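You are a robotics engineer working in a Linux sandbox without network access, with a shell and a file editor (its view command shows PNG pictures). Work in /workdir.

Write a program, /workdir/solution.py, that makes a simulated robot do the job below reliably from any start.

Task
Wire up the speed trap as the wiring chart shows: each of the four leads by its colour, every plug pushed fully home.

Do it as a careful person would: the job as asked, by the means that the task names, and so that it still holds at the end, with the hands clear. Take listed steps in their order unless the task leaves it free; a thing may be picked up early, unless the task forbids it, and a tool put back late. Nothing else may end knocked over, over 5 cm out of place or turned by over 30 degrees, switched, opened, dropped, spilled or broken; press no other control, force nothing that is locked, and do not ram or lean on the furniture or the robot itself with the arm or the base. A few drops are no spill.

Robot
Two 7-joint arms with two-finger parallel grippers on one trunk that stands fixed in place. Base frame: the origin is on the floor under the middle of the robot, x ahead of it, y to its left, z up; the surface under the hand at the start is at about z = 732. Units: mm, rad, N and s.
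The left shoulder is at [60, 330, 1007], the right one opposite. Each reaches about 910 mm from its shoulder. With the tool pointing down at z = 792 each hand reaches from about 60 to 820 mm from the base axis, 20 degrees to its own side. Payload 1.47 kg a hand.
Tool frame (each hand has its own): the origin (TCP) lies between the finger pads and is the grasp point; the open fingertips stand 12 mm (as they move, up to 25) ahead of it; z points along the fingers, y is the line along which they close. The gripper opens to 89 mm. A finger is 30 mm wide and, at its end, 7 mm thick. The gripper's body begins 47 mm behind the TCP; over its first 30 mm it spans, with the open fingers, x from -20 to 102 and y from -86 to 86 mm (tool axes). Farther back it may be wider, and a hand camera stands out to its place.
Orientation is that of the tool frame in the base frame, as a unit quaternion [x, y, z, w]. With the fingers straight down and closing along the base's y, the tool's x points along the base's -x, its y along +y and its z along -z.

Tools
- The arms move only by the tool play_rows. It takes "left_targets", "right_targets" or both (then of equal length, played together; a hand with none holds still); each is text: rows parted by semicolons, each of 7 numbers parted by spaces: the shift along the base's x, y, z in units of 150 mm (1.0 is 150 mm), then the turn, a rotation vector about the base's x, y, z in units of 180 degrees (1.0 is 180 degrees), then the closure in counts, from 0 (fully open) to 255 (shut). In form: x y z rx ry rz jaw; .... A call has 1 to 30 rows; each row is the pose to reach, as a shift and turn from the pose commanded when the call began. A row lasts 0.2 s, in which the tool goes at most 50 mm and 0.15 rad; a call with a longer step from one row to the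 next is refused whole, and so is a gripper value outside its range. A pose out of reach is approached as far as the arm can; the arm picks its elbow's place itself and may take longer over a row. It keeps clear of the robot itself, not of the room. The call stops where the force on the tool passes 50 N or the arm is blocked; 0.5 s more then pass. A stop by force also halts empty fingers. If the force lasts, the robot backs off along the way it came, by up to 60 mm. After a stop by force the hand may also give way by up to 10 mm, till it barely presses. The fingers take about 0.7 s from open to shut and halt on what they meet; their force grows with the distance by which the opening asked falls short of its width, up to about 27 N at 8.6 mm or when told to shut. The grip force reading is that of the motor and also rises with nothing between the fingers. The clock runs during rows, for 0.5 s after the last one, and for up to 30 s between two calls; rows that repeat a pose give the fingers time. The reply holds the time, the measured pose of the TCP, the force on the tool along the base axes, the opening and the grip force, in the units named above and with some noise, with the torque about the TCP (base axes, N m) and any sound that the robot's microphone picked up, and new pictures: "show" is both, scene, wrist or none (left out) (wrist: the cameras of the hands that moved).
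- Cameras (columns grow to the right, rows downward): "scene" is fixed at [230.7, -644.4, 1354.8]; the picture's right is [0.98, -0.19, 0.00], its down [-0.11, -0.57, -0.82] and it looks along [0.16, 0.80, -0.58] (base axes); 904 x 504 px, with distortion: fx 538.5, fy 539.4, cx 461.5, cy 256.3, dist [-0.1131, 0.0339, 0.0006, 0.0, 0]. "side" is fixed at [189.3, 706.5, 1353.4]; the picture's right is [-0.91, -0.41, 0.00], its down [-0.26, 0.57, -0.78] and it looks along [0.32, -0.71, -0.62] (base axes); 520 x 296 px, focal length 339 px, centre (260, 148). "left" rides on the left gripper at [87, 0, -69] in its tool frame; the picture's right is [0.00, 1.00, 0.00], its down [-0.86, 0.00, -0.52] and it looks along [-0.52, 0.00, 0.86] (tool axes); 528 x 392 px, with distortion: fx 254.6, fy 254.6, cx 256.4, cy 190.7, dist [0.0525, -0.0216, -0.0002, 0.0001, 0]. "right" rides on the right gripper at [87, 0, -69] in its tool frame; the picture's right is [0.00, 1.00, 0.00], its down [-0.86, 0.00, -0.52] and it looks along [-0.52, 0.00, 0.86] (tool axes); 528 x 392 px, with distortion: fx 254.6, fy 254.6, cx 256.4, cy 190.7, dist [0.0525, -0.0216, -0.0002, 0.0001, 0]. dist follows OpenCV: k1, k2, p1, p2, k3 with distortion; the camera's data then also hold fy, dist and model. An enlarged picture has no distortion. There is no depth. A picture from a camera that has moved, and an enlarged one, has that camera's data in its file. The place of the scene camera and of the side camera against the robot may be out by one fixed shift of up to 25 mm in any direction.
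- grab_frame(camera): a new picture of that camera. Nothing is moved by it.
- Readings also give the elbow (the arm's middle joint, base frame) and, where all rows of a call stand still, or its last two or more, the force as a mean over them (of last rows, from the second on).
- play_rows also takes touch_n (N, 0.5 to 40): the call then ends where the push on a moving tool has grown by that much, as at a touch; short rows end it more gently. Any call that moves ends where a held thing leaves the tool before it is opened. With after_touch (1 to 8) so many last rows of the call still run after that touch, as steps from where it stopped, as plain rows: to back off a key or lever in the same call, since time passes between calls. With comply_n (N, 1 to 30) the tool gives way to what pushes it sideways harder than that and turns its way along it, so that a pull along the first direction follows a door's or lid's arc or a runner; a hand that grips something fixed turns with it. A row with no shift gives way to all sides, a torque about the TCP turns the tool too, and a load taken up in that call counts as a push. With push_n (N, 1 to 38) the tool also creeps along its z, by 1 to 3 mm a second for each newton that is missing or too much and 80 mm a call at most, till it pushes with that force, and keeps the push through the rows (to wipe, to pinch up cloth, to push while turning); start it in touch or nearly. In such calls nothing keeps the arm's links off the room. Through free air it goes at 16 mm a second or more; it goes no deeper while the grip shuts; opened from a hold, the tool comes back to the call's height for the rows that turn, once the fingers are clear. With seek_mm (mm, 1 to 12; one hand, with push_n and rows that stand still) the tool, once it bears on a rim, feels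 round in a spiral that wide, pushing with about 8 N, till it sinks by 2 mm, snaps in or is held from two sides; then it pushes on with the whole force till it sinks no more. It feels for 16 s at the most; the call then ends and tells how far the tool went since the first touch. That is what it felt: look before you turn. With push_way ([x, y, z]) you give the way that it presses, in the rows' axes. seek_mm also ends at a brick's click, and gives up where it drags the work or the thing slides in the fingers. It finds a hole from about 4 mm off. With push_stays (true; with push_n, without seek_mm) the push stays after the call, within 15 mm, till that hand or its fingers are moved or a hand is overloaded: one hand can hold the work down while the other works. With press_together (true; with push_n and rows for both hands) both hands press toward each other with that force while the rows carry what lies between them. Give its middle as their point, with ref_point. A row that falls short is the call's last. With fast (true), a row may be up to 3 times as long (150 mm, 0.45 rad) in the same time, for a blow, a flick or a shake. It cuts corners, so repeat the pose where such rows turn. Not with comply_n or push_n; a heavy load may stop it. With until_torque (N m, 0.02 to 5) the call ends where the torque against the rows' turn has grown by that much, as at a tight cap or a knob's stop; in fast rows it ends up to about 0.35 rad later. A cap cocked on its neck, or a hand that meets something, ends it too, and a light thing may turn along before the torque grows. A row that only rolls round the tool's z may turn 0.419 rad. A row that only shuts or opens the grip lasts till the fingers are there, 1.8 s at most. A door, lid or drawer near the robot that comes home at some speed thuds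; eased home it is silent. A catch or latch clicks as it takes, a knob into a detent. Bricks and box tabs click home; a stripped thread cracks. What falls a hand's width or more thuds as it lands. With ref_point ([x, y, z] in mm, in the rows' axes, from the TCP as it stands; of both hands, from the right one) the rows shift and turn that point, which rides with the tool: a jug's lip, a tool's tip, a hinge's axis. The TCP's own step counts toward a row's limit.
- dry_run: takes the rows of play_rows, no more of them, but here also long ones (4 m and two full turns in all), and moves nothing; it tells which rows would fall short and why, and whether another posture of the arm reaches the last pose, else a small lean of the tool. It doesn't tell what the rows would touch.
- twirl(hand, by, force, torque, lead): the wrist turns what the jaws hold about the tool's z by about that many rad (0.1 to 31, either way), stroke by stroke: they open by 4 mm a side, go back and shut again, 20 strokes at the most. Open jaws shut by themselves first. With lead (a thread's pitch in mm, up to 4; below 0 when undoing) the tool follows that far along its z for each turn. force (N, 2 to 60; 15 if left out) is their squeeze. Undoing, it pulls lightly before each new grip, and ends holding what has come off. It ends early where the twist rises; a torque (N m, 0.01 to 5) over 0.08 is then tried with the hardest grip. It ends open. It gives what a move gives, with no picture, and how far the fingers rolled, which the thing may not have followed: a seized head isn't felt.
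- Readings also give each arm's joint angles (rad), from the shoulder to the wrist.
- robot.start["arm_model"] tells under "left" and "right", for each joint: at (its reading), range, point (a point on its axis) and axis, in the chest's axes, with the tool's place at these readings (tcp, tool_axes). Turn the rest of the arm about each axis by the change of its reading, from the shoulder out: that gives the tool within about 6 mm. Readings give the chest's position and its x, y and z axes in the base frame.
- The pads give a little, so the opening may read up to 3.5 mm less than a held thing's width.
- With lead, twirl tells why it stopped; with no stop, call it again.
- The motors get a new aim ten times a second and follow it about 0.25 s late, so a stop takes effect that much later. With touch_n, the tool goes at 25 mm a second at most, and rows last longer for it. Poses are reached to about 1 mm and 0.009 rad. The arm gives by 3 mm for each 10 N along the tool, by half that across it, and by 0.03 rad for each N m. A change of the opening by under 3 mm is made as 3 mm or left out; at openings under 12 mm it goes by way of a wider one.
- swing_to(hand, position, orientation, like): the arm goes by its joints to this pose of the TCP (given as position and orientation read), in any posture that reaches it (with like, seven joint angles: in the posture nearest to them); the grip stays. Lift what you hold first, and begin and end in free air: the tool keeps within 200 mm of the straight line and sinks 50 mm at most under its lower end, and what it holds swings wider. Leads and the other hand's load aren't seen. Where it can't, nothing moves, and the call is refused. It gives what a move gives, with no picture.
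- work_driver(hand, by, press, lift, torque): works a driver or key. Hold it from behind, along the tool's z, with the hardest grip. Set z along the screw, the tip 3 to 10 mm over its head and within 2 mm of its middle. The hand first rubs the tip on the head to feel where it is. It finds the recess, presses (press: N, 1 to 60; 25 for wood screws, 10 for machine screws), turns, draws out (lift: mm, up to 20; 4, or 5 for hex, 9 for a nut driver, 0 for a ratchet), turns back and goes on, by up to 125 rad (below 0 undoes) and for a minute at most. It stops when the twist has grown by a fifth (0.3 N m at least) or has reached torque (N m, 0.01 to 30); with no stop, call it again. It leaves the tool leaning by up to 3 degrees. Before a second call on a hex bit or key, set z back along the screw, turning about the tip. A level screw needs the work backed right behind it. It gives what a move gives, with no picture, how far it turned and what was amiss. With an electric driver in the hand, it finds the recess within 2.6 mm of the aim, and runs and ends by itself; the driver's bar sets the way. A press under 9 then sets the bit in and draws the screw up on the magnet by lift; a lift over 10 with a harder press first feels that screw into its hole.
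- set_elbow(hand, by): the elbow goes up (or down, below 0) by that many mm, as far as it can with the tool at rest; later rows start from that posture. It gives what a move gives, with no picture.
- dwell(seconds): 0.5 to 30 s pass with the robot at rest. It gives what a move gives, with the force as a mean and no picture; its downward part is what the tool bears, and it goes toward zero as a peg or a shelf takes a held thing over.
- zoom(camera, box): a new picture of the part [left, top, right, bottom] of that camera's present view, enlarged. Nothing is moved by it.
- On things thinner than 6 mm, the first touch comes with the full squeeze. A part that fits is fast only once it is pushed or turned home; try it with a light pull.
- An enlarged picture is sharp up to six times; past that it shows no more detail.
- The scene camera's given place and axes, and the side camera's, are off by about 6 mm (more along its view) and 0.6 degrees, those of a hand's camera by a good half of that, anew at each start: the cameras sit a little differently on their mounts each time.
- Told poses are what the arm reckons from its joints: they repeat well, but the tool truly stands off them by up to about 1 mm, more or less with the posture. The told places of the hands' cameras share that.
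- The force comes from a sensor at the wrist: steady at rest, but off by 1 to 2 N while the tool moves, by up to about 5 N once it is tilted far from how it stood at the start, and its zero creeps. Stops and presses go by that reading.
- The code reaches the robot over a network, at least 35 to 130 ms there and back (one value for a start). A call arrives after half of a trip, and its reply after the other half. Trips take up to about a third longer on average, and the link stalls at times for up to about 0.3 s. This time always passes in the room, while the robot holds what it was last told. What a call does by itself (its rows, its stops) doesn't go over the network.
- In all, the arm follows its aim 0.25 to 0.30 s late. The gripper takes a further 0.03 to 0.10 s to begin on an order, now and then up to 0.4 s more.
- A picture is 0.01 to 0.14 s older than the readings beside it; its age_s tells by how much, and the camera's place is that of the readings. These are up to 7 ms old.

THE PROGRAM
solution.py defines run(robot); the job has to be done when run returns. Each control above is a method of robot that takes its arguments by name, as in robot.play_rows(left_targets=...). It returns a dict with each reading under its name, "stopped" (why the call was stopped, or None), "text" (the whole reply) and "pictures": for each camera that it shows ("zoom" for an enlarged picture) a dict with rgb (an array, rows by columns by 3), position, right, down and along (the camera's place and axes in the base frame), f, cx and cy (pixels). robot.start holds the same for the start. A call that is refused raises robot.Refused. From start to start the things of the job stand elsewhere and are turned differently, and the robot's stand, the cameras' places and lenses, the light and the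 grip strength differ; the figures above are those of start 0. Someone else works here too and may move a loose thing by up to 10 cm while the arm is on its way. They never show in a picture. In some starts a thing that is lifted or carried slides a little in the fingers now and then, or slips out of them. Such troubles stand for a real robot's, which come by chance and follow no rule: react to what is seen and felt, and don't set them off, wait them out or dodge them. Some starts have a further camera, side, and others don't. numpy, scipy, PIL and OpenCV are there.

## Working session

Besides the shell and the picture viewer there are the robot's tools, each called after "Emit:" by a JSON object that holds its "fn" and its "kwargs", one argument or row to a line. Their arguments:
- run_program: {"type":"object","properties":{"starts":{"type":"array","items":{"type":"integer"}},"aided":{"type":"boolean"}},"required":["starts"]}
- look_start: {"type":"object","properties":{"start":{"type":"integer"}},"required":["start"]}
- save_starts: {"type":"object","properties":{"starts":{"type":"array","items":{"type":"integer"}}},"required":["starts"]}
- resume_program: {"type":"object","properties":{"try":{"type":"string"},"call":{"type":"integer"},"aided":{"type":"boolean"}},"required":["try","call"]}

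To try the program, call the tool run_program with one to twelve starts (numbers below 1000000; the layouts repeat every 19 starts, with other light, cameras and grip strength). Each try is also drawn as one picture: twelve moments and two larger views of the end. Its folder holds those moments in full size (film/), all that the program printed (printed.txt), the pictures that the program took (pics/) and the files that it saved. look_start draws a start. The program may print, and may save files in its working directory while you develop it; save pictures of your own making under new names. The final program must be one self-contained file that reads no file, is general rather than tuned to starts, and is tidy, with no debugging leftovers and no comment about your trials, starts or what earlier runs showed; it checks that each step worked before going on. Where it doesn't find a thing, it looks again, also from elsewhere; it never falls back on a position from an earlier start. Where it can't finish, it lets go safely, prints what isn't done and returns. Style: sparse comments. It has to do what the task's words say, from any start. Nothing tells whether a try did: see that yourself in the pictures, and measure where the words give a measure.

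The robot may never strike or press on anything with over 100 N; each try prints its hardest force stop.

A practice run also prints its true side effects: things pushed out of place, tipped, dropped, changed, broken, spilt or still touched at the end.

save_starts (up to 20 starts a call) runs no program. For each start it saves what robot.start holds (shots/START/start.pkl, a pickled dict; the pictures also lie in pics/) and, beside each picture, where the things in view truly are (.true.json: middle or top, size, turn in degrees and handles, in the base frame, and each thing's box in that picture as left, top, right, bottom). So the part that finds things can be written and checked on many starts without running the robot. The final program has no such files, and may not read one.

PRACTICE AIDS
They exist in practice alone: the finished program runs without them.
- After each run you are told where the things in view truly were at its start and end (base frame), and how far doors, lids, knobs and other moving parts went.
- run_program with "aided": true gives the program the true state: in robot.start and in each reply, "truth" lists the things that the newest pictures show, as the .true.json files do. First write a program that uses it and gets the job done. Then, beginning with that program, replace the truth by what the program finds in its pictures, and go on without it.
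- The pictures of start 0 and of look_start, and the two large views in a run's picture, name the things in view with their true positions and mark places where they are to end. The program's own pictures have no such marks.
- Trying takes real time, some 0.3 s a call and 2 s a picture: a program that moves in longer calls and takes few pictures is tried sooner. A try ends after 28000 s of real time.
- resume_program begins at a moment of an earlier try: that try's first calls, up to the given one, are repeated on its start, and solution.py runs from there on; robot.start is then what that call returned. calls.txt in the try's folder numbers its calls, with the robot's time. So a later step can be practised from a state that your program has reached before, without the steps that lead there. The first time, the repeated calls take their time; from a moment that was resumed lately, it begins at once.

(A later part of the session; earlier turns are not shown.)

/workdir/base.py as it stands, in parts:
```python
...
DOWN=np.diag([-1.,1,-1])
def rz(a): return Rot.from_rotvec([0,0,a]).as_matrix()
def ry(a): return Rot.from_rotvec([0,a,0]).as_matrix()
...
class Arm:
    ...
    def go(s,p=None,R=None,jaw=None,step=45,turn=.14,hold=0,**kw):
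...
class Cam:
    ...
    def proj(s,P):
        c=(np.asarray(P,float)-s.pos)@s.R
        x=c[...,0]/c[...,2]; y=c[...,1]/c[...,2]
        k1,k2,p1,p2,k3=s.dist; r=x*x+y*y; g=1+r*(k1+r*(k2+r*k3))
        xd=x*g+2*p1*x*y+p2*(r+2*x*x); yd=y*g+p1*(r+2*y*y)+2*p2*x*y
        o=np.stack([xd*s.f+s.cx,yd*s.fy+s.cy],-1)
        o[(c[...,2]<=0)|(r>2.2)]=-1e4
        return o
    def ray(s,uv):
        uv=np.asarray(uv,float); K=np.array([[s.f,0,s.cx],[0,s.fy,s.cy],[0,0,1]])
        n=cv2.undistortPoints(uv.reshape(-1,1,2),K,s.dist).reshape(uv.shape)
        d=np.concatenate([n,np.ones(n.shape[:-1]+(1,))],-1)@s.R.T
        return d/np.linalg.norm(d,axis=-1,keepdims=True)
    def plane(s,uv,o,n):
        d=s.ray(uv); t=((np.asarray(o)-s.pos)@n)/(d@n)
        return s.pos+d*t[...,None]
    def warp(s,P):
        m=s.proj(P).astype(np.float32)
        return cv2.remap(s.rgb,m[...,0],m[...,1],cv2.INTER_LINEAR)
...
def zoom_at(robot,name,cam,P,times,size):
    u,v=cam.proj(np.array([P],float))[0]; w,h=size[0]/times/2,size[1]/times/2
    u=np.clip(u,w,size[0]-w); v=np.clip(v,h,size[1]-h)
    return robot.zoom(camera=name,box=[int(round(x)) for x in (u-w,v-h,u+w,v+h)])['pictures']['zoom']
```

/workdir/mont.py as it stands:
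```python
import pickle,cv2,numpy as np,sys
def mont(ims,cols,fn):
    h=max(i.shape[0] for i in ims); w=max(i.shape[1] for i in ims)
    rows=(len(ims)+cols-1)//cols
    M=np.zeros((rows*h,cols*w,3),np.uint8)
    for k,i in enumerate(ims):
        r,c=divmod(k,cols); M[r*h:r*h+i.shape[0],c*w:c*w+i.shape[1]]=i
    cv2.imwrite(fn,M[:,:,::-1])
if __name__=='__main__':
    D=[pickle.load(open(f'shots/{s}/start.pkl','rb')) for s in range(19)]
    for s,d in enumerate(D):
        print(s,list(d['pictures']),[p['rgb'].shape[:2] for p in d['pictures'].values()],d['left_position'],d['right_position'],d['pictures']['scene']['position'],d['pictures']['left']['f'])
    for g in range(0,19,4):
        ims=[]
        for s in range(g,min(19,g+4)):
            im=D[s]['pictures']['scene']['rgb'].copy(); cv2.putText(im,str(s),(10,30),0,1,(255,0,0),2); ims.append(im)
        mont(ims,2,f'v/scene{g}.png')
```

View /workdir/v/a.png

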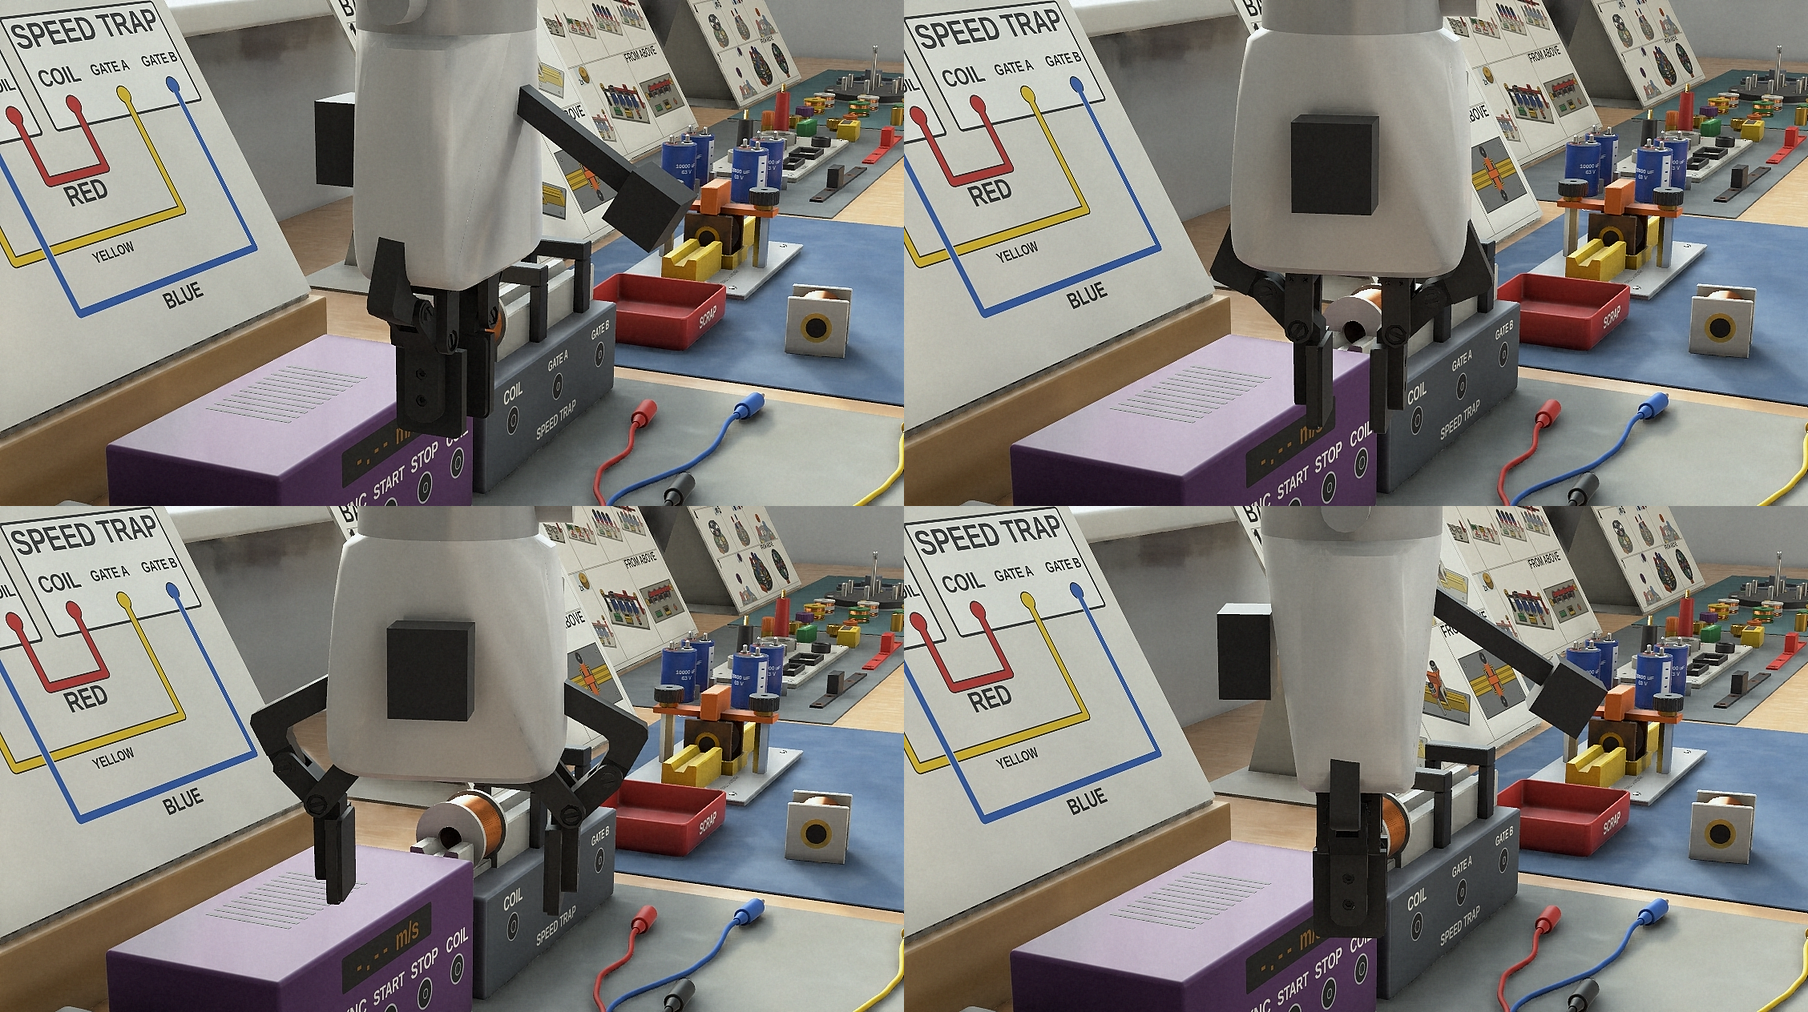

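View /workdir/v/b.png

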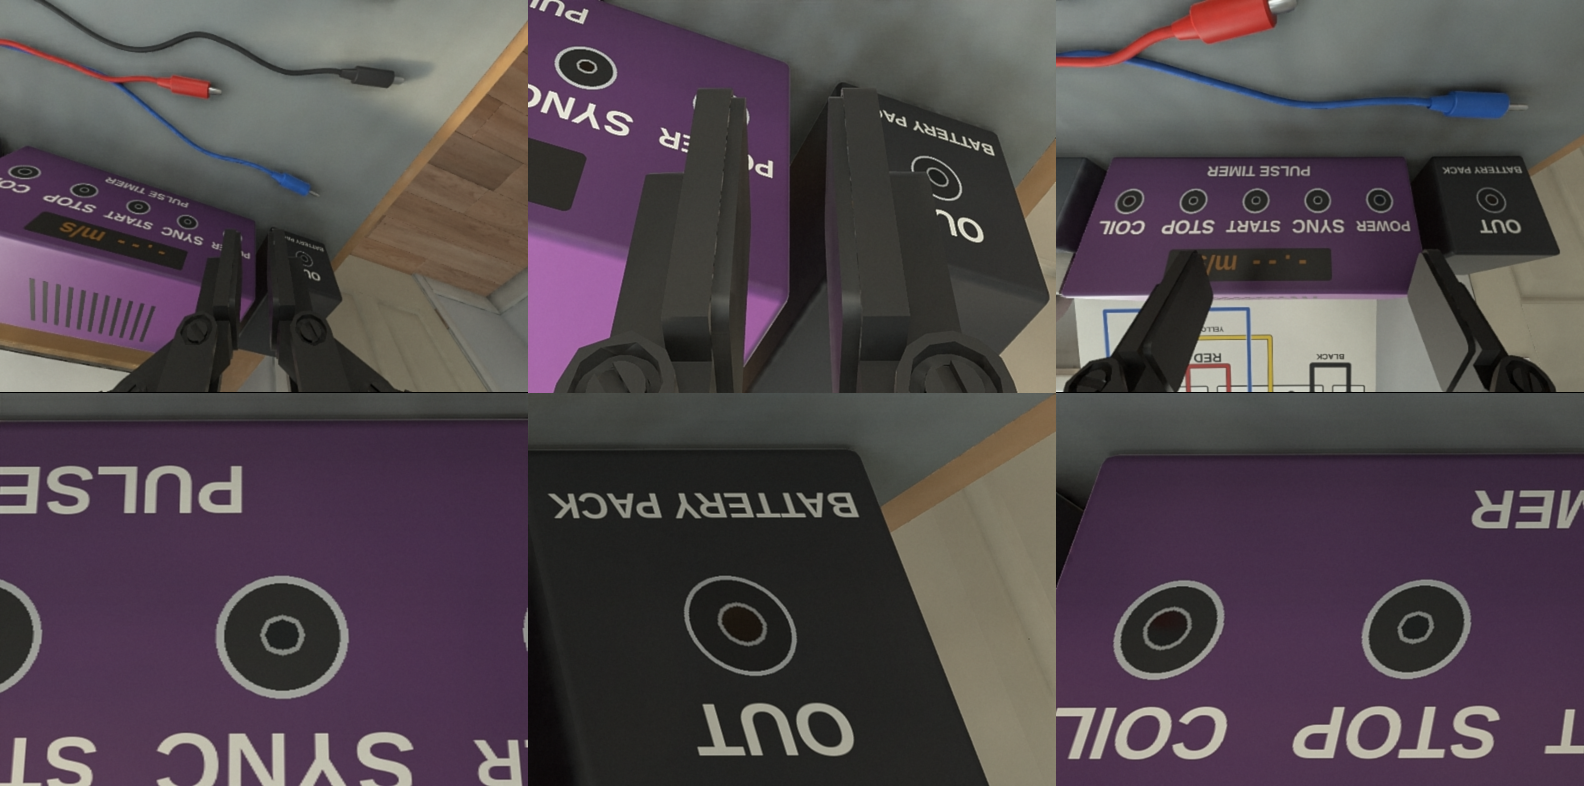

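```bash
cd /workdir; cat > sock.py <<'E'
from scipy import ndimage as ndi
from scipy.optimize import least_squares
TABLE=732.
UP=np.array([0,0,1.])
def rough_panel(cams):
    pts=[]
    for c in cams:
        hsv=cv2.cvtColor(cv2.GaussianBlur(c.rgb,(3,3),0),cv2.COLOR_RGB2HSV)
        m=((hsv[...,0]>128)&(hsv[...,0]<160)&(hsv[...,1]>70)&(hsv[...,2]>25)).astype(np.uint8)
        m=cv2.morphologyEx(m,cv2.MORPH_OPEN,np.ones((3,3),np.uint8))
        n,lab,st,_=cv2.connectedComponentsWithStats(m)
        keep=[i for i in range(1,n) if st[i,4]>400]
        if not keep: continue
        v,u=np.nonzero(np.isin(lab,keep))
        pts.append(c.plane(np.c_[u,v],[0,0,TABLE],UP)[:,:2])
    P=np.vstack(pts)
    best=None
    for a in np.radians(np.arange(-25,25.1,1)):
        d=P@[np.cos(a),np.sin(a)]; e=P@[-np.sin(a),np.cos(a)]
        d0=np.percentile(d,0.2); near=d<d0+6
        if best is None or near.sum()>best[0]: best=(near.sum(),a,d0,np.percentile(e[near],[1,99]))
    _,a,d0,e=best
    return rz(a)@[d0,e.mean(),TABLE],a,e[1]-e[0]
E
python3 - <<'E'
exec(open('base.py').read()); exec(open('sock.py').read())
for s in range(19):
    d=pickle.load(open(f'shots/{s}/start.pkl','rb'))
    print(s,[ (np.round(o[0]),round(np.degrees(o[1])),round(o[2])) for o in [rough_panel([Cam(d['pictures'][h]) for h in hs]) for hs in (['left'],['right'],['left','right'])]])
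E
cat > e3.py <<'E'
def run(robot):
    A={'left':Arm(robot,'left'),'right':Arm(robot,'right')}
    o,a,w=rough_panel([Cam(robot.start['pictures'][h]) for h in A])
    S=[]
    for h,sg in (('left',1),('right',-1)):
        a=A[h]; b=A['right' if h=='left' else 'left']
        b.go([330,-sg*400,1050],DOWN)
        for (dx,y,z,yaw,tilt) in [(-60,-80,130,0,.6),(-60,-30,100,0,0),(-60,-180,100,0,0),(-100,-80,100,0,0),(-40,-80,70,0,0),(-70,-170*sg-80,130,sg*.7,.4),(-70,100*sg-80,130,-sg*.4,.4),(-90,-80,100,0,.9),(-60,-80,200,0,0)]:
            r=a.go(o+[dx,y,z],rz(yaw)@ry(-tilt)@DOWN,hold=2)
            g=robot.grab_frame(camera=h)
            S.append((h,r,g))
        a.go([330,sg*400,1050],DOWN)
    print(g['text'],g.keys())
    pickle.dump((o,S),open('S.pkl','wb'))
E
cat base.py sock.py e3.py > solution.py
```

```text
0 [(array([466., 122., 732.]), 0, 214), (array([473., 127., 732.]), 0, 216), (array([466., 120., 732.]), 1, 217)]
1 [(array([477.,  73., 732.]), 0, 210), (array([468.,  67., 732.]), 0, 203), (array([468.,  67., 732.]), 0, 203)]
2 [(array([523., -31., 732.]), 0, 210), (array([518., -19., 732.]), 0, 219), (array([518., -19., 732.]), 0, 218)]
3 [(array([477.,   9., 732.]), 0, 167), (array([474.,  22., 732.]), 0, 213), (array([474.,  21., 732.]), 0, 211)]
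4 [(array([476., 122., 732.]), 0, 214), (array([474., 120., 732.]), 0, 211), (array([475., 121., 732.]), 0, 211)]
5 [(array([473.,  66., 732.]), 1, 217), (array([474.,  76., 732.]), 0, 217), (array([474.,  72., 732.]), 0, 219)]
6 [(array([474.,  65., 732.]), 0, 219), (array([469.,  82., 732.]), 0, 219), (array([470.,  74., 732.]), 1, 226)]
7 [(array([523., -30., 732.]), -1, 216), (array([530., -18., 732.]), 0, 219), (array([525., -32., 732.]), 0, 222)]
8 [(array([521., 122., 732.]), 0, 211), (array([521., 125., 732.]), -1, 216), (array([520., 122., 732.]), 0, 211)]
9 [(array([470.,  64., 732.]), 0, 217), (array([473.,  77., 732.]), 0, 216), (array([470.,  71., 732.]), 0, 226)]
10 [(array([469.,  73., 732.]), 0, 211), (array([469.,  65., 732.]), 0, 212), (array([469.,  69., 732.]), 0, 217)]
11 [(array([522., 117., 732.]), 1, 217), (array([520., 132., 732.]), 0, 220), (array([520., 131., 732.]), 0, 220)]
12 [(array([469.,  25., 732.]), 0, 211), (array([471.,  27., 732.]), 0, 213), (array([469.,  26., 732.]), 0, 211)]
13 [(array([472.,  62., 732.]), 0, 216), (array([471.,  71., 732.]), 0, 207), (array([471.,  64., 732.]), 0, 217)]
14 [(array([478., 121., 732.]), 0, 210), (array([472., 129., 732.]), 0, 217), (array([472., 129., 732.]), 0, 217)]
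15 [(array([471.,  71., 732.]), 0, 211), (array([467.,  75., 732.]), 0, 211), (array([467.,  74., 732.]), 0, 211)]
16 [(array([572., -32., 732.]), 0, 214), (array([568., -23., 732.]), 0, 213), (array([568., -25., 732.]), 0, 214)]
17 [(array([473.,  75., 732.]), 0, 190), (array([475.,  73., 732.]), 0, 216), (array([474.,  68., 732.]), 1, 206)]
18 [(array([470., 172., 732.]), 0, 209), (array([472., 180., 732.]), 0, 215), (array([470., 175., 732.]), 0, 218)]
```

Emit:
{"fn": "run_program", "kwargs": {
  "starts": [0,3,11]
}}

```text
start 0: the program ran to its end; ended at 49 s after 40 calls; force stops 0; side effects: none; picture: runs/004_start0/film.png
truly, at the start (base frame, mm): yellow lead middle [226.0, 54.0, 735.0]; yellow plug middle [222.0, 282.0, 738.0], turned 8.0 degrees; yellow plug middle [231.0, -174.0, 738.0], turned 20.0 degrees; blue lead middle [354.0, 22.0, 735.0]; blue plug middle [330.0, 257.0, 738.0], turned 11.0 degrees; blue plug middle [378.0, -213.0, 738.0], turned 12.0 degrees; red lead middle [324.0, 23.0, 735.0]; red plug middle [318.0, 178.0, 738.0], turned 177.0 degrees; red plug middle [331.0, -133.0, 738.0], turned 107.0 degrees; black lead middle [414.0, 101.0, 735.0]; black plug middle [434.0, 255.0, 738.0], turned 145.0 degrees; black plug middle [393.0, -54.0, 738.0], turned 19.0 degrees
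truly, at the end (base frame, mm): yellow lead middle [226.0, 54.0, 735.0]; yellow plug middle [222.0, 282.0, 738.0], turned 8.0 degrees; yellow plug middle [231.0, -174.0, 738.0], turned 20.0 degrees; blue lead middle [354.0, 22.0, 735.0]; blue plug middle [330.0, 257.0, 738.0], turned 11.0 degrees; blue plug middle [378.0, -213.0, 738.0], turned 12.0 degrees; red lead middle [324.0, 23.0, 735.0]; red plug middle [318.0, 178.0, 738.0], turned 177.0 degrees; red plug middle [331.0, -133.0, 738.0], turned 107.0 degrees; black lead middle [414.0, 101.0, 735.0]; black plug middle [434.0, 255.0, 738.0], turned 145.0 degrees; black plug middle [393.0, -54.0, 738.0], turned 19.0 degrees; new coil middle [360.0, -400.0, 755.0], turned -82.0 degrees; scrap tray middle [500.0, -400.0, 746.0], turned -90.0 degrees; clamp nut middle [464.0, -620.0, 804.0], turned -90.0 degrees; clamp bridge middle [510.0, -620.0, 802.0], turned -90.0 degrees
01, 0.956, 0.001, 0.295] w 88.8 F [0.0, -0.3, 0.0] None t 5.6
left go [405.8  90.2 832. ] -> [405.6, 90.2, 832.0] [0.001, 1.0, 0.0, 0.0] w 88.8 F [-0.1, 0.0, -0.3] None t 7.8
left go [405.8 -59.8 832. ] -> [405.8, -59.7, 831.8] [0.001, 1.0, 0.0, 0.0] w 88.8 F [-0.1, -0.2, 0.3] None t 9.7
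left go [365.8  40.2 832. ] -> [365.8, 40.3, 832.0] [0.001, 1.0, 0.0, 0.0] w 88.8 F [0.1, -0.2, -0.1] None t 11.3
left go [425.8  40.2 802. ] -> [426.3, 40.5, 801.3] [0.001, 1.0, 0.0, 0.0] w 88.8 F [0.0, -0.1, 0.0] None t 12.8
left go [ 395.8 -129.8  862. ] -> [396.0, -129.9, 861.8] [-0.335, 0.921, 0.068, 0.188] w 88.8 F [-0.2, -0.1, -0.2] None t 15.1
left go [395.8 140.2 862. ] -> [395.5, 140.6, 861.8] [0.196, 0.96, -0.042, 0.196] w 88.8 F [0.1, -0.3, -0.2] None t 17.7
left go [375.8  40.2 832. ] -> [375.8, 40.3, 831.5] [0.001, 0.9, 0.001, 0.436] w 88.8 F [-0.3, -0.6, -0.1] None t 19.8
left go [405.8  40.2 932. ] -> [406.0, 40.0, 932.1] [-0.001, 1.0, 0.002, 0.0] w 88.8 F [-0.2, 0.0, -0.1] None t 22.2
left go [ 330.  400. 1050.] -> [329.8, 399.6, 1049.9] [0.0, 1.0, -0.003, 0.002] w 88.8 F [-0.4, -0.1, 0.1] None t 24.7
left go [ 330.  400. 1050.] -> [330.0, 399.8, 1049.7] [0.0, 1.0, -0.001, 0.0] w 88.8 F [-0.3, -0.1, 0.1] None t 25.5
right go [405.8  40.2 862. ] -> [406.0, 39.8, 862.3] [0.0, 0.955, 0.001, 0.296] w 88.8 F [-0.2, 0.1, 0.1] None t 29.4
right go [405.8  90.2 832. ] -> [406.2, 89.2, 832.4] [-0.001, 1.0, -0.001, 0.002] w 88.8 F [0.3, -0.2, 0.0] None t 31.4
right go [405.8 -59.8 832. ] -> [406.1, -60.4, 831.9] [-0.001, 1.0, -0.001, 0.003] w 88.8 F [0.0, -0.2, -0.3] None t 33.3
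right go [365.8  40.2 832. ] -> [365.9, 39.9, 832.3] [-0.001, 1.0, -0.001, 0.003] w 88.8 F [0.3, -0.4, -0.2] None t 35.0
right go [425.8  40.2 802. ] -> [426.2, 39.6, 802.4] [-0.001, 1.0, -0.001, 0.003] w 88.8 F [0.3, 0.1, -0.2] None t 36.5
right go [395.8 210.2 862. ] -> [396.0, 209.8, 862.0] [0.336, 0.921, -0.066, 0.187] w 88.8 F [-0.1, -0.3, -0.2] None t 38.7
right go [395.8 -59.8 862. ] -> [396.2, -60.4, 861.8] [-0.194, 0.961, 0.04, 0.194] w 88.8 F [-0.2, -0.3, 0.1] None t 41.4
right go [375.8  40.2 832. ] -> [376.1, 40.1, 832.3] [0.002, 0.9, 0.0, 0.435] w 88.8 F [-0.6, -0.1, -0.3] None t 43.5
right go [405.8  40.2 932. ] -> [406.5, 39.6, 931.9] [0.002, 1.0, -0.002, 0.0] w 88.8 F [-0.1, -0.4, -0.5] None t 45.9
right go [ 330. -400. 1050.] -> [329.2, -400.2, 1049.2] [0.001, 1.0, 0.001, 0.001] w 88.8 F [-0.2, 0.5, -0.4] None t 48.8
taken dict_keys(['stopped', 'text', 'taken', 'pictures'])

start 3: the program ran to its end; ended at 49 s after 40 calls; force stops 0; side effects: none; picture: runs/004_start3/film.png
truly, at the start (base frame, mm): yellow lead middle [260.0, -110.0, 735.0]; yellow plug middle [262.0, 118.0, 738.0], turned 6.0 degrees; yellow plug middle [257.0, -338.0, 738.0], turned 18.0 degrees; blue lead middle [391.0, -88.0, 735.0]; blue plug middle [413.0, 147.0, 738.0], turned 163.0 degrees; blue plug middle [366.0, -323.0, 738.0], turned 6.0 degrees; red lead middle [402.0, -119.0, 737.0]; red plug middle [368.0, 33.0, 738.0], turned 12.0 degrees; red plug middle [427.0, -273.0, 738.0], turned -175.0 degrees; black lead middle [345.0, 4.0, 735.0]; black plug middle [309.0, 155.0, 738.0], turned -176.0 degrees; black plug middle [363.0, -150.0, 738.0], turned 8.0 degrees; new coil middle [360.0, -500.0, 755.0], turned -82.0 degrees; wiring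 chart middle [784.0, -60.0, 923.0], turned -90.0 degrees; scrap tray middle [500.0, -500.0, 746.0], turned -90.0 degrees
truly, at the end (base frame, mm): yellow lead middle [260.0, -110.0, 735.0]; yellow plug middle [262.0, 118.0, 738.0], turned 6.0 degrees; yellow plug middle [257.0, -338.0, 738.0], turned 18.0 degrees; blue lead middle [391.0, -88.0, 735.0]; blue plug middle [413.0, 147.0, 738.0], turned 163.0 degrees; blue plug middle [366.0, -323.0, 738.0], turned 6.0 degrees; red lead middle [402.0, -119.0, 737.0]; red plug middle [368.0, 33.0, 738.0], turned 12.0 degrees; red plug middle [427.0, -273.0, 738.0], turned -175.0 degrees; black lead middle [345.0, 4.0, 735.0]; black plug middle [309.0, 155.0, 738.0], turned -176.0 degrees; black plug middle [363.0, -150.0, 738.0], turned 8.0 degrees; new coil middle [360.0, -500.0, 755.0], turned -82.0 degrees; scrap tray middle [500.0, -500.0, 746.0], turned -90.0 degrees; clamp nut middle [464.0, -720.0, 804.0], turned -90.0 degrees; clamp bridge middle [510.0, -720.0, 802.0], turned -90.0 degrees
0.296] w 88.8 F [-0.1, 0.2, -0.1] None t 4.0
left go [414.1  -8.8 832. ] -> [414.4, -8.7, 832.0] [0.002, 1.0, 0.001, 0.001] w 88.8 F [-0.1, -0.1, 0.2] None t 6.1
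left go [ 414.1 -158.8  832. ] -> [413.9, -158.8, 831.9] [0.002, 1.0, 0.002, 0.002] w 88.8 F [-0.1, 0.0, 0.0] None t 8.0
left go [374.1 -58.8 832. ] -> [373.5, -58.7, 832.2] [0.002, 1.0, 0.001, 0.001] w 88.8 F [0.0, -0.1, -0.1] None t 9.7
left go [434.1 -58.8 802. ] -> [434.0, -58.4, 802.0] [0.002, 1.0, 0.001, 0.001] w 88.8 F [0.0, 0.0, -0.2] None t 11.3
left go [ 404.1 -228.8  862. ] -> [406.6, -218.2, 858.8] [-0.316, 0.93, 0.064, 0.176] w 88.8 F [0.1, 0.0, 0.0] None t 13.2
left go [404.1  41.2 862. ] -> [406.0, 52.1, 858.1] [0.216, 0.958, -0.039, 0.183] w 88.8 F [-0.1, 0.0, -0.3] None t 15.9
left go [384.1 -58.8 832. ] -> [385.8, -48.6, 828.6] [0.022, 0.906, 0.006, 0.423] w 88.8 F [-0.2, 0.1, -0.4] None t 18.1
left go [414.1 -58.8 932. ] -> [416.3, -48.6, 928.6] [0.023, 1.0, -0.007, -0.012] w 88.8 F [0.0, -0.1, -0.1] None t 20.7
left go [ 330.  400. 1050.] -> [332.5, 409.4, 1046.9] [0.023, 1.0, -0.005, -0.012] w 88.8 F [0.0, -0.2, 0.1] None t 24.4
left go [ 330.  400. 1050.] -> [332.0, 410.7, 1046.1] [0.023, 1.0, -0.005, -0.012] w 88.8 F [0.0, 0.0, 0.0] None t 26.0
right go [414.1 -58.8 862. ] -> [414.0, -59.1, 862.2] [0.001, 0.955, -0.002, 0.295] w 88.8 F [-0.1, 0.1, 0.1] None t 28.9
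right go [414.1  -8.8 832. ] -> [413.5, -8.8, 831.8] [0.001, 1.0, 0.0, 0.0] w 88.8 F [0.1, -0.2, -0.4] None t 31.0
right go [ 414.1 -158.8  832. ] -> [413.4, -159.2, 832.1] [0.001, 1.0, 0.0, 0.0] w 88.8 F [-0.2, 0.0, -0.2] None t 32.9
right go [374.1 -58.8 832. ] -> [373.9, -58.8, 832.1] [0.001, 1.0, 0.0, 0.001] w 88.8 F [-0.1, -0.2, -0.1] None t 34.6
right go [434.1 -58.8 802. ] -> [434.3, -59.1, 802.0] [0.001, 1.0, 0.0, 0.0] w 88.8 F [-0.1, 0.0, -0.3] None t 36.2
right go [404.1 111.2 862. ] -> [403.2, 110.9, 862.0] [0.337, 0.92, -0.07, 0.188] w 88.8 F [-0.1, 0.2, 0.2] None t 38.5
right go [ 404.1 -158.8  862. ] -> [403.5, -159.1, 862.3] [-0.194, 0.961, 0.039, 0.194] w 88.8 F [0.1, 0.1, -0.1] None t 41.2
right go [384.1 -58.8 832. ] -> [383.9, -59.4, 831.8] [-0.001, 0.9, -0.001, 0.436] w 88.8 F [0.1, 0.0, 0.1] None t 43.5
right go [414.1 -58.8 932. ] -> [414.3, -58.9, 931.8] [-0.001, 1.0, -0.001, 0.0] w 88.8 F [0.1, 0.0, -0.2] None t 46.1
right go [ 330. -400. 1050.] -> [329.9, -400.5, 1049.7] [0.0, 1.0, 0.0, 0.002] w 88.8 F [-0.2, -0.3, -0.7] None t 48.6
taken dict_keys(['stopped', 'text', 'taken', 'pictures'])

start 11: the program ran to its end; ended at 49 s after 40 calls; force stops 0; side effects: none; picture: runs/004_start11/film.png
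truly, at the start (base frame, mm): yellow lead middle [414.0, 40.0, 736.0]; yellow plug middle [390.0, 266.0, 738.0], turned 5.0 degrees; yellow plug middle [434.0, -186.0, 738.0], turned -176.0 degrees; blue lead middle [333.0, 63.0, 735.0]; blue plug middle [348.0, 298.0, 738.0], turned 2.0 degrees; blue plug middle [318.0, -173.0, 738.0], turned 4.0 degrees; red lead middle [414.0, 18.0, 735.0]; red plug middle [460.0, 166.0, 738.0], turned 168.0 degrees; red plug middle [370.0, -131.0, 738.0], turned 6.0 degrees; black lead middle [482.0, 147.0, 735.0]; black plug middle [446.0, 300.0, 738.0], turned -178.0 degrees; black plug middle [492.0, -8.0, 738.0], turned 15.0 degrees; new coil middle [410.0, -400.0, 755.0], turned -82.0 degrees; scrap tray middle [550.0, -400.0, 746.0], turned -90.0 degrees
truly, at the end (base frame, mm): yellow lead middle [414.0, 40.0, 736.0]; yellow plug middle [390.0, 266.0, 738.0], turned 5.0 degrees; yellow plug middle [434.0, -186.0, 738.0], turned -176.0 degrees; blue lead middle [333.0, 63.0, 735.0]; blue plug middle [348.0, 298.0, 738.0], turned 2.0 degrees; blue plug middle [318.0, -173.0, 738.0], turned 4.0 degrees; red lead middle [414.0, 18.0, 735.0]; red plug middle [460.0, 166.0, 738.0], turned 168.0 degrees; red plug middle [370.0, -131.0, 738.0], turned 6.0 degrees; black lead middle [482.0, 147.0, 735.0]; black plug middle [446.0, 300.0, 738.0], turned -178.0 degrees; black plug middle [492.0, -8.0, 738.0], turned 15.0 degrees; new coil middle [410.0, -400.0, 755.0], turned -82.0 degrees; clamp nut middle [514.0, -620.0, 804.0], turned -90.0 degrees; scrap tray middle [550.0, -400.0, 746.0], turned -90.0 degrees; clamp bridge middle [560.0, -620.0, 802.0], turned -90.0 degrees
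6] [0.001, 0.955, -0.003, 0.296] w 88.8 F [-0.3, 0.2, -0.1] None t 4.5
left go [459.8 100.9 832. ] -> [460.3, 100.5, 832.0] [0.001, 1.0, -0.001, -0.001] w 88.8 F [0.0, -0.1, 0.1] None t 6.5
left go [459.8 -49.1 832. ] -> [460.0, -50.0, 831.4] [0.001, 1.0, 0.0, 0.0] w 88.8 F [-0.2, 0.3, 0.1] None t 8.3
left go [419.8  50.9 832. ] -> [419.9, 50.3, 831.9] [0.001, 1.0, -0.001, 0.0] w 88.8 F [0.0, -0.2, -0.1] None t 10.0
left go [479.8  50.9 802. ] -> [479.9, 51.0, 801.3] [0.001, 1.0, 0.0, 0.0] w 88.8 F [-0.4, 0.3, 0.2] None t 11.4
left go [ 449.8 -119.1  862. ] -> [450.1, -119.1, 861.7] [-0.335, 0.92, 0.068, 0.19] w 88.8 F [-0.3, 0.4, 0.0] None t 13.6
left go [449.8 150.9 862. ] -> [449.7, 150.4, 860.9] [0.194, 0.96, -0.039, 0.196] w 88.8 F [-0.2, 0.1, 0.0] None t 16.3
left go [429.8  50.9 832. ] -> [430.2, 50.5, 831.7] [0.001, 0.901, -0.003, 0.434] w 88.8 F [-0.2, 0.3, -0.1] None t 18.6
left go [459.8  50.9 932. ] -> [460.0, 50.3, 931.8] [0.001, 1.0, 0.0, 0.001] w 88.8 F [0.1, 0.3, -0.1] None t 21.0
left go [ 330.  400. 1050.] -> [330.7, 398.7, 1049.7] [0.001, 1.0, 0.0, 0.001] w 88.8 F [-0.1, 0.2, 0.1] None t 24.2
left go [ 330.  400. 1050.] -> [330.1, 399.2, 1049.8] [0.001, 1.0, 0.0, 0.001] w 88.8 F [-0.2, 0.1, -0.2] None t 25.8
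right go [459.8  50.9 862. ] -> [459.5, 50.7, 862.0] [0.0, 0.956, 0.0, 0.295] w 88.8 F [-0.1, 0.0, 0.1] None t 29.2
right go [459.8 100.9 832. ] -> [459.7, 100.5, 832.2] [0.001, 1.0, 0.002, 0.001] w 88.8 F [-0.3, -0.4, 0.2] None t 31.2
right go [459.8 -49.1 832. ] -> [459.4, -49.4, 832.0] [-0.001, 1.0, 0.0, -0.001] w 88.8 F [0.1, -0.4, 0.2] None t 33.0
right go [419.8  50.9 832. ] -> [419.5, 50.9, 832.2] [-0.001, 1.0, -0.001, -0.001] w 88.8 F [-0.1, -0.7, 0.0] None t 34.6
right go [479.8  50.9 802. ] -> [479.3, 50.6, 802.0] [-0.001, 1.0, 0.0, -0.001] w 88.8 F [0.0, -0.3, 0.1] None t 36.2
right go [449.8 220.9 862. ] -> [449.6, 221.2, 862.1] [0.335, 0.921, -0.068, 0.187] w 88.8 F [0.0, -0.1, -0.1] None t 38.4
right go [449.8 -49.1 862. ] -> [449.5, -49.1, 862.1] [-0.195, 0.96, 0.038, 0.197] w 88.8 F [0.1, -0.5, 0.1] None t 41.0
right go [429.8  50.9 832. ] -> [429.4, 50.7, 832.0] [0.001, 0.9, 0.001, 0.437] w 88.8 F [0.0, 0.0, 0.0] None t 43.1
right go [459.8  50.9 932. ] -> [459.4, 51.0, 932.5] [0.001, 1.0, 0.001, 0.002] w 88.8 F [-0.1, -0.3, -0.1] None t 45.5
right go [ 330. -400. 1050.] -> [331.1, -400.2, 1049.9] [0.001, 1.0, 0.0, 0.002] w 88.8 F [0.0, -0.2, 0.0] None t 49.1
taken dict_keys(['stopped', 'text', 'taken', 'pictures'])
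```

```bash
cd /workdir; cat >> sock.py <<'E'
RING=8.2
def ring_kernel(res):
    n=int(12/res); y,x=np.mgrid[-n:n+1,-n:n+1]*res; r=np.hypot(x,y)
    k=np.exp(-.5*((r-RING)/.7)**2); k/=k.sum()
    d=((r>4.6)&(r<6.4)).astype(float); e=((r>10)&(r<11.5)).astype(float)
    return (k-.7*d/d.sum()-.3*e/e.sum()).astype(np.float32)
def face_view(cam,o,yaw,us,ws):
    U,W=np.meshgrid(us,ws)
    return cam.warp(o+U[...,None]*rz(yaw)[:,1]+W[...,None]*UP)
def ring_scores(cam,o,yaw,us,ws,res):
    g=face_view(cam,o,yaw,us,ws).min(-1).astype(np.float32)
    k=ring_kernel(res); n=k.shape[0]//2
    g=np.log(g+15)
    s=cv2.matchTemplate(g,k,cv2.TM_CCOEFF_NORMED)
    return np.pad(s,n)
def ring_fit(cam,c,yaw):
    """Centre of the socket's white ring near c on the face, or None."""
    side=rz(yaw)[:,1]; g=cam.rgb.min(-1).astype(np.float32)
    a=np.linspace(0,2*np.pi,48,endpoint=False); rs=np.arange(5.5,11.1,.1); rad=RING
    for it in range(3):
        D=np.cos(a)[:,None]*side+np.sin(a)[:,None]*UP
        uv=cam.proj(c+D[:,None]*rs[None,:,None])
        p=ndi.map_coordinates(g,[uv[...,1],uv[...,0]],order=1,cval=np.nan)
        p=np.nan_to_num(ndi.gaussian_filter1d(p,3,axis=1))
        i=np.clip(p[:,8:-8].argmax(1)+8,1,len(rs)-2); k=np.arange(len(a))
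        l,m,r=p[k,i-1],p[k,i],p[k,i+1]
        rr=rs[i]+.1*np.clip(.5*(l-r)/np.minimum(l-2*m+r,-1e-6),-1,1)
        con=m-np.maximum(p[:,:10].min(1),p[:,-10:].min(1))
        ok=con>max(6,.4*np.median(con))
        B=np.c_[np.ones(len(a)),np.cos(a),np.sin(a)]
        w=ok*1.
        if ok.sum()<30: return None
        for _ in range(5):
            x=np.linalg.lstsq(B*w[:,None],rr*w,rcond=None)[0]; e=rr-B@x
            w=ok/np.sqrt(1+(e/.2)**2)
        c=c+x[1]*side+x[2]*UP
    if (ok&(abs(e)<.45)).sum()<38 or abs(x[0]-RING)>1: return None
    return c,x[0]
E
cat > t1.py <<'E'
exec(open('base.py').read()); exec(open('sock.py').read())
from mont import mont
ROW=np.array([160,86,43,0,-43,-86,-164,-240,-316.])
ims=[]
for s in (0,3,11):
    o,S=pickle.load(open(f'runs/004_start{s}/S.pkl','rb'))
    obs=[]
    for k,(h,r,g) in enumerate(S):
        cam=Cam(g['pictures'][h]); res=.5
        us=np.arange(-380,230,res); ws=np.arange(5,62,res)
        sc=ring_scores(cam,o,0,us,ws,res)
        if k in(0,1,3,4,5,8) and s==0: ims.append(face_view(cam,o,0,us,ws)[::-1,::-1])
        pk=np.argwhere((sc==ndi.maximum_filter(sc,30))&(sc>.4))
        R=Rot.from_quat(r[h+'_orientation']).as_matrix()
        out=[]
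        for i,j in pk:
            f=ring_fit(cam,o+[0,us[j],ws[i]],0)
            if f is not None:
                idx=np.argmin(abs(ROW+5-us[j])); out.append(idx)
                obs.append((k,h,idx,cam,cam.proj(f[0][None])[0],f[1]))
        if s==0: print(k,h,sorted(int(i) for i in out),np.round(R.T@(cam.pos-r[h+'_position']),1),np.round(Rot.from_matrix(R.T@cam.R).as_rotvec(),4))
    for h in ('left','right'):
        ob=[q for q in obs if q[1]==h]
        def resid(x,ret=False):
            P=x[6:33].reshape(9,3); e=[]
            for k,_,i,cam,uv,_ in ob:
                d=cam.ray(uv)@cam.R
                Rc=cam.R@Rot.from_rotvec(x[3:6]*.01).as_matrix()
                c=(P[i]-cam.pos-cam.R@x[:3])@Rc
                e.append((c-d*(c@d)))
            e=np.array(e)
            if ret: return e
            return np.r_[e.ravel()/.3,x[:3]/3,x[3:6]/.6,(P-P0).ravel()/100]
        P0=np.array([o+[0,y,33] for y in ROW])
        x=least_squares(resid,np.r_[np.zeros(6),P0.ravel()]).x
        e=resid(x,True)
        print(s,h,np.round(x[:6],2),'rms',np.round(e.std(0),2),'max',abs(e).max().round(2),'rad',np.median([q[5] for q in ob]).round(2))
        print(np.round(x[6:].reshape(9,3).T,1))
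mont(ims,1,'v/a.png')
E
python3 t1.py
```

```text
0 left [1, 2, 3, 4, 5, 6, 7] [ 86.3   0.9 -69.1] [-0.4265 -0.4242  1.5278]
1 left [3, 4, 5, 6] [ 86.7   1.  -69.4] [-0.4252 -0.4249  1.5273]
2 left [4, 6, 7, 8] [ 86.3   0.7 -69.2] [-0.4255 -0.4249  1.5264]
3 left [1, 4, 5, 7] [ 86.2   0.9 -69.5] [-0.4255 -0.4251  1.5267]
4 left [2, 4, 5] [ 86.3   0.7 -69.3] [-0.4262 -0.4249  1.5269]
5 left [6, 7, 8] [ 85.9   0.7 -69.4] [-0.4245 -0.4237  1.5277]
6 left [1, 2, 3, 4, 5] [ 86.5   0.8 -69.5] [-0.4265 -0.4244  1.5269]
7 left [1, 2, 3, 4, 5, 6, 7] [ 86.3   0.3 -69.1] [-0.4273 -0.423   1.5279]
8 left [3, 4, 5] [ 86.5   1.  -69.5] [-0.4264 -0.4245  1.5275]
9 right [1, 2, 3, 4, 5, 6, 7] [ 86.3  -0.  -69.6] [-0.4259 -0.4231  1.5291]
10 right [1, 3, 4, 5, 6] [ 86.6  -0.1 -69.6] [-0.4261 -0.425   1.5276]
11 right [3, 4, 6, 7, 8] [ 86.8   0.  -69.7] [-0.4249 -0.4234  1.5282]
12 right [1, 4, 5, 7] [ 86.9  -0.3 -70. ] [-0.4248 -0.4239  1.5277]
13 right [2, 4, 5] [ 86.6  -0.1 -69.7] [-0.4247 -0.4238  1.5275]
14 right [0, 1, 2, 3, 4, 5] [ 86.4   0.2 -69.6] [-0.4259 -0.4262  1.5265]
15 right [1, 2, 3, 4, 5, 6, 7] [ 86.8   0.2 -69.8] [-0.427  -0.4242  1.528 ]
16 right [1, 2, 3, 4, 5, 6, 7] [ 86.5  -0.3 -69.7] [-0.4278 -0.4231  1.5286]
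17 right [2, 3, 4, 5] [ 87.   -0.1 -70. ] [-0.4271 -0.425   1.5275]
0 left [-2.12  2.04  5.11 -0.83 -0.2   0.2 ] rms [0.07 0.11 0.03] max 0.18 rad 8.65
[[ 465.8  469.8  470.   469.8  469.9  469.9  470.2  470.3  470.4]
 [ 280.2  207.1  165.1  123.2   81.3   39.4  -41.6 -116.5 -196.4]
 [ 765.   767.7  767.5  767.6  767.5  767.4  767.2  767.2  767.2]]
0 right [ 3.14 -0.59  1.32 -0.01 -0.48 -0.12] rms [0.1  0.1  0.05] max 0.24 rad 8.38
[[ 469.2  470.2  470.2  470.1  470.2  470.3  470.2  470.1  468.9]
 [ 279.8  205.6  163.5  121.4   79.4   37.4  -43.5 -118.4 -197.1]
 [ 769.3  768.5  768.5  768.6  768.6  768.6  768.7  768.8  769.9]]
3 left [ 0.7  -4.01  2.14 -0.27  0.26  0.21] rms [0.1  0.14 0.05] max 0.31 rad 8.74
[[ 473.7  469.9  469.9  470.2  470.3  470.6  471.1  471.2  471.5]
 [ 181.4  105.4   63.3   21.4  -20.5  -62.5 -143.5 -218.6 -298.9]
 [ 764.6  767.8  767.9  767.9  767.9  767.7  767.6  767.6  767.2]]
3 right [-0.05 -1.11 -3.48  0.03  0.26  0.01] rms [0.12 0.13 0.08] max 0.3 rad 8.69
[[ 473.4  469.   469.   468.9  468.9  469.   469.   469.2  470.3]
 [ 177.8  103.8   61.7   19.6  -22.4  -64.3 -145.2 -220.1 -301.1]
 [ 764.3  768.   768.2  768.2  768.4  768.4  768.5  768.7  767.5]]
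11 left [ 1.54  2.17  3.54  0.29 -0.2   0.53] rms [0.06 0.08 0.03] max 0.19 rad 8.75
[[ 523.8  519.6  519.8  519.7  519.7  519.8  519.9  519.8  519.7]
 [ 282.6  206.7  164.7  122.7   80.7   38.8  -42.  -117.  -196.8]
 [ 764.3  767.3  767.3  767.3  767.3  767.3  767.3  767.3  767.4]]
11 right [-0.7   1.35  3.04 -0.55 -0.41 -0.57] rms [0.06 0.09 0.03] max 0.18 rad 8.75
[[ 521.1  519.5  519.6  519.6  519.8  519.8  520.1  520.3  516.9]
 [ 279.8  206.1  164.   122.    80.1   38.1  -42.8 -117.8 -194.1]
 [ 767.1  768.4  768.5  768.5  768.6  768.7  768.7  768.8  771.8]]
```

View /workdir/v/a.png

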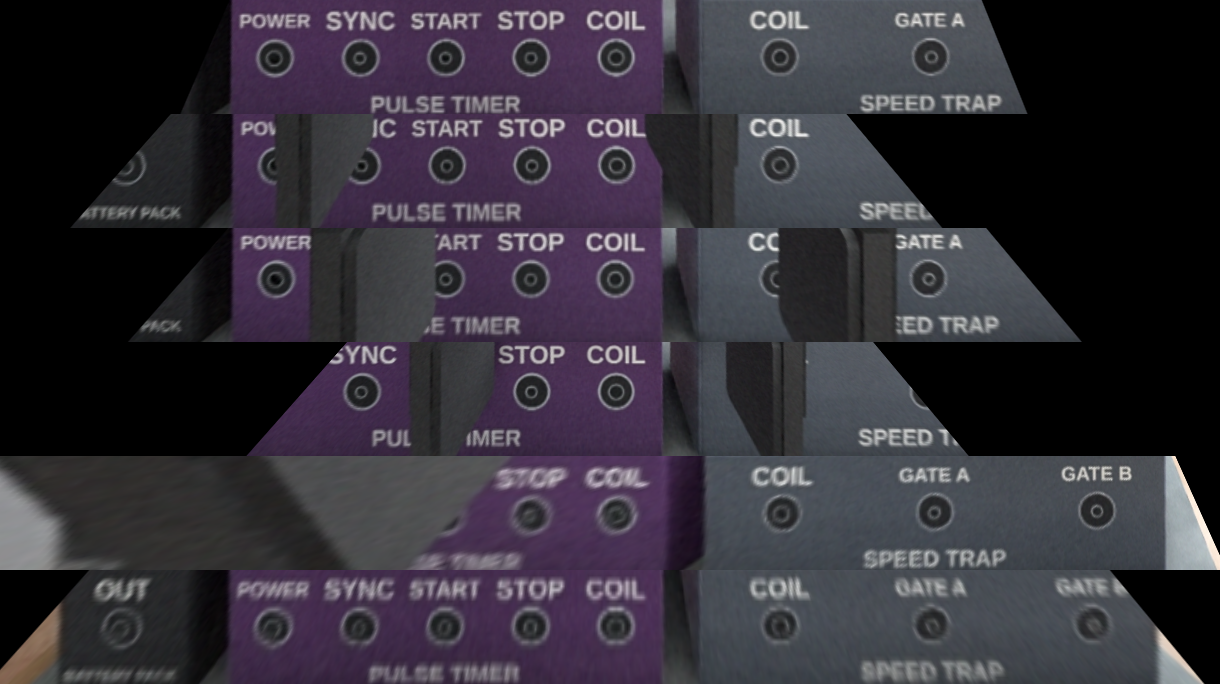

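```bash
cd /workdir; sed -i "s/^        print(s.n,'go'.*/        log(s.n,'go',np.round(p,1),'->',o[s.n+'_position'],'w',o[s.n+'_gripper_width'],o[s.n+'_finger_force'],'F',o[s.n+'_contact_force'],o[s.n+'_ft_torque'],'j7',o[s.n+'_joint angles'][6],o['stopped'],'t',o['clock'])/" base.py
cat >> base.py <<'E'
def log(*a):
    print(*a,file=open('log.txt','a'))
E
cat > e4.py <<'E'
def plugs(robot,col):
    T=robot.grab_frame(camera='scene')['truth']
    T=T['things'] if isinstance(T,dict) else T
    P=[np.array(t['centre']) for t in T if t['name']==col+' plug']
    C=[np.array(c) for t in T if t['name']==col+' lead' for c in t['corners']]
    out=[]
    for p in P:
        c=min(C,key=lambda c:np.linalg.norm(c-p)); d=p-c
        out.append((p,np.arctan2(d[1],d[0])))
    log(col,out,[t for t in T if t['name']==col+' plug'])
    return sorted(out,key=lambda q:-q[0][1])
def sync(a):
    a.p=np.array(a.last[a.n+'_position'])
def run(robot):
    L=Arm(robot,'left'); R=Arm(robot,'right')
    S={}
    sc=Cam(robot.start['pictures']['scene'])
    R.go([330,-400,1000])
    L.go([270,100,765],DOWN,jaw=220,hold=3)
    L.go([270,100,752],touch_n=3,step=2); log(L.last['text']); sync(L)
    L.go([270,100,800],jaw=195)
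    L.go([270,100,765],hold=1)
    L.go([270,100,752],touch_n=3,step=2); sync(L)
    L.go([300,100,900])
    for a,col,k,sock,pin in ((L,'black',0,[470,282.3,767.5],10),(L,'yellow',0,[470,123.2,767.5],14)):
        p,yaw=plugs(robot,col)[k]
        d=np.array([np.cos(yaw),np.sin(yaw),0]); sh=19+pin/2-pin
        g=p+d*(sh-21); g[2]=TABLE+26.5
        if col=='black': g=g; 
        a.go(g+[0,0,70],rz(yaw)@DOWN,jaw=180)
        S[col+'0']=robot.zoom(camera=a.n,box=[168,120,344,251])['pictures']['zoom']
        a.go(g,hold=1)
        S[col+'1']=robot.zoom(camera=a.n,box=[190,200,322,298])['pictures']['zoom']
        a.go(jaw=255)
        S[col+'2']=robot.zoom(camera=a.n,box=[190,200,322,298])['pictures']['zoom']
        a.go(g+[0,0,40])
        s=np.array(sock)+[-21,0,20.5]
        a.go(s+[-pin-30,0,20],DOWN)
        a.go(s+[-pin-5,0,0],hold=2)
        S[col+'3']=robot.zoom(camera=a.n,box=[190,200,322,298])['pictures']['zoom']
        S[col+'s3']=zoom_at(robot,'scene',sc,s,4,(904,504))
        plugs(robot,col)
        a.go(s+[3,0,0],touch_n=3,step=2); log(a.last['text']); sync(a)
        S[col+'4']=robot.zoom(camera=a.n,box=[190,200,322,298])['pictures']['zoom']
        a.go(hold=9,push_n=25,push_way=[1,0,0],seek_mm=4); log(a.last['text']); sync(a)
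        S[col+'5']=robot.zoom(camera=a.n,box=[190,200,322,298])['pictures']['zoom']
        plugs(robot,col)
        a.go(jaw=195,hold=3)
        a.go(a.p+[0,0,80])
        S[col+'s6']=zoom_at(robot,'scene',sc,s,4,(904,504))
        plugs(robot,col)
        a.go(a.p+[-100,0,80])
    pickle.dump(S,open('S.pkl','wb'))
E
cat base.py sock.py e4.py > solution.py
```

```text
(no output)
```

Emit:
{"fn": "run_program", "kwargs": {
  "starts": [0],
  "aided": true
}}

```text
start 0: the program ran to its end; ended at 84 s after 53 calls; force stops 1, the hardest at 50 N; side effects: none; picture: runs/005_start0/film.png
truly, at the start (base frame, mm): yellow lead middle [226.0, 54.0, 735.0]; yellow plug middle [222.0, 282.0, 738.0], turned 8.0 degrees; yellow plug middle [231.0, -174.0, 738.0], turned 20.0 degrees; blue lead middle [354.0, 22.0, 735.0]; blue plug middle [330.0, 257.0, 738.0], turned 11.0 degrees; blue plug middle [378.0, -213.0, 738.0], turned 12.0 degrees; red lead middle [324.0, 23.0, 735.0]; red plug middle [318.0, 178.0, 738.0], turned 177.0 degrees; red plug middle [331.0, -133.0, 738.0], turned 107.0 degrees; black lead middle [414.0, 101.0, 735.0]; black plug middle [434.0, 255.0, 738.0], turned 145.0 degrees; black plug middle [393.0, -54.0, 738.0], turned 19.0 degrees
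truly, at the end (base frame, mm): yellow lead middle [226.0, 54.0, 735.0]; yellow plug middle [223.0, 282.0, 738.0], turned 159.0 degrees; yellow plug middle [231.0, -174.0, 738.0], turned 9.0 degrees; blue lead middle [354.0, 22.0, 735.0]; blue plug middle [330.0, 257.0, 738.0], turned 11.0 degrees; blue plug middle [378.0, -213.0, 738.0], turned 12.0 degrees; red lead middle [324.0, 23.0, 735.0]; red plug middle [318.0, 178.0, 738.0], turned 177.0 degrees; red plug middle [331.0, -133.0, 738.0], turned 107.0 degrees; black lead middle [414.0, 101.0, 735.0]; black plug middle [434.0, 255.0, 738.0], turned 145.0 degrees; black plug middle [393.0, -54.0, 738.0], turned 19.0 degrees; new coil middle [360.0, -400.0, 755.0], turned -82.0 degrees; scrap tray middle [500.0, -400.0, 746.0], turned -90.0 degrees; clamp nut middle [464.0, -620.0, 804.0], turned -90.0 degrees; clamp bridge middle [510.0, -620.0, 802.0], turned -90.0 degrees
```

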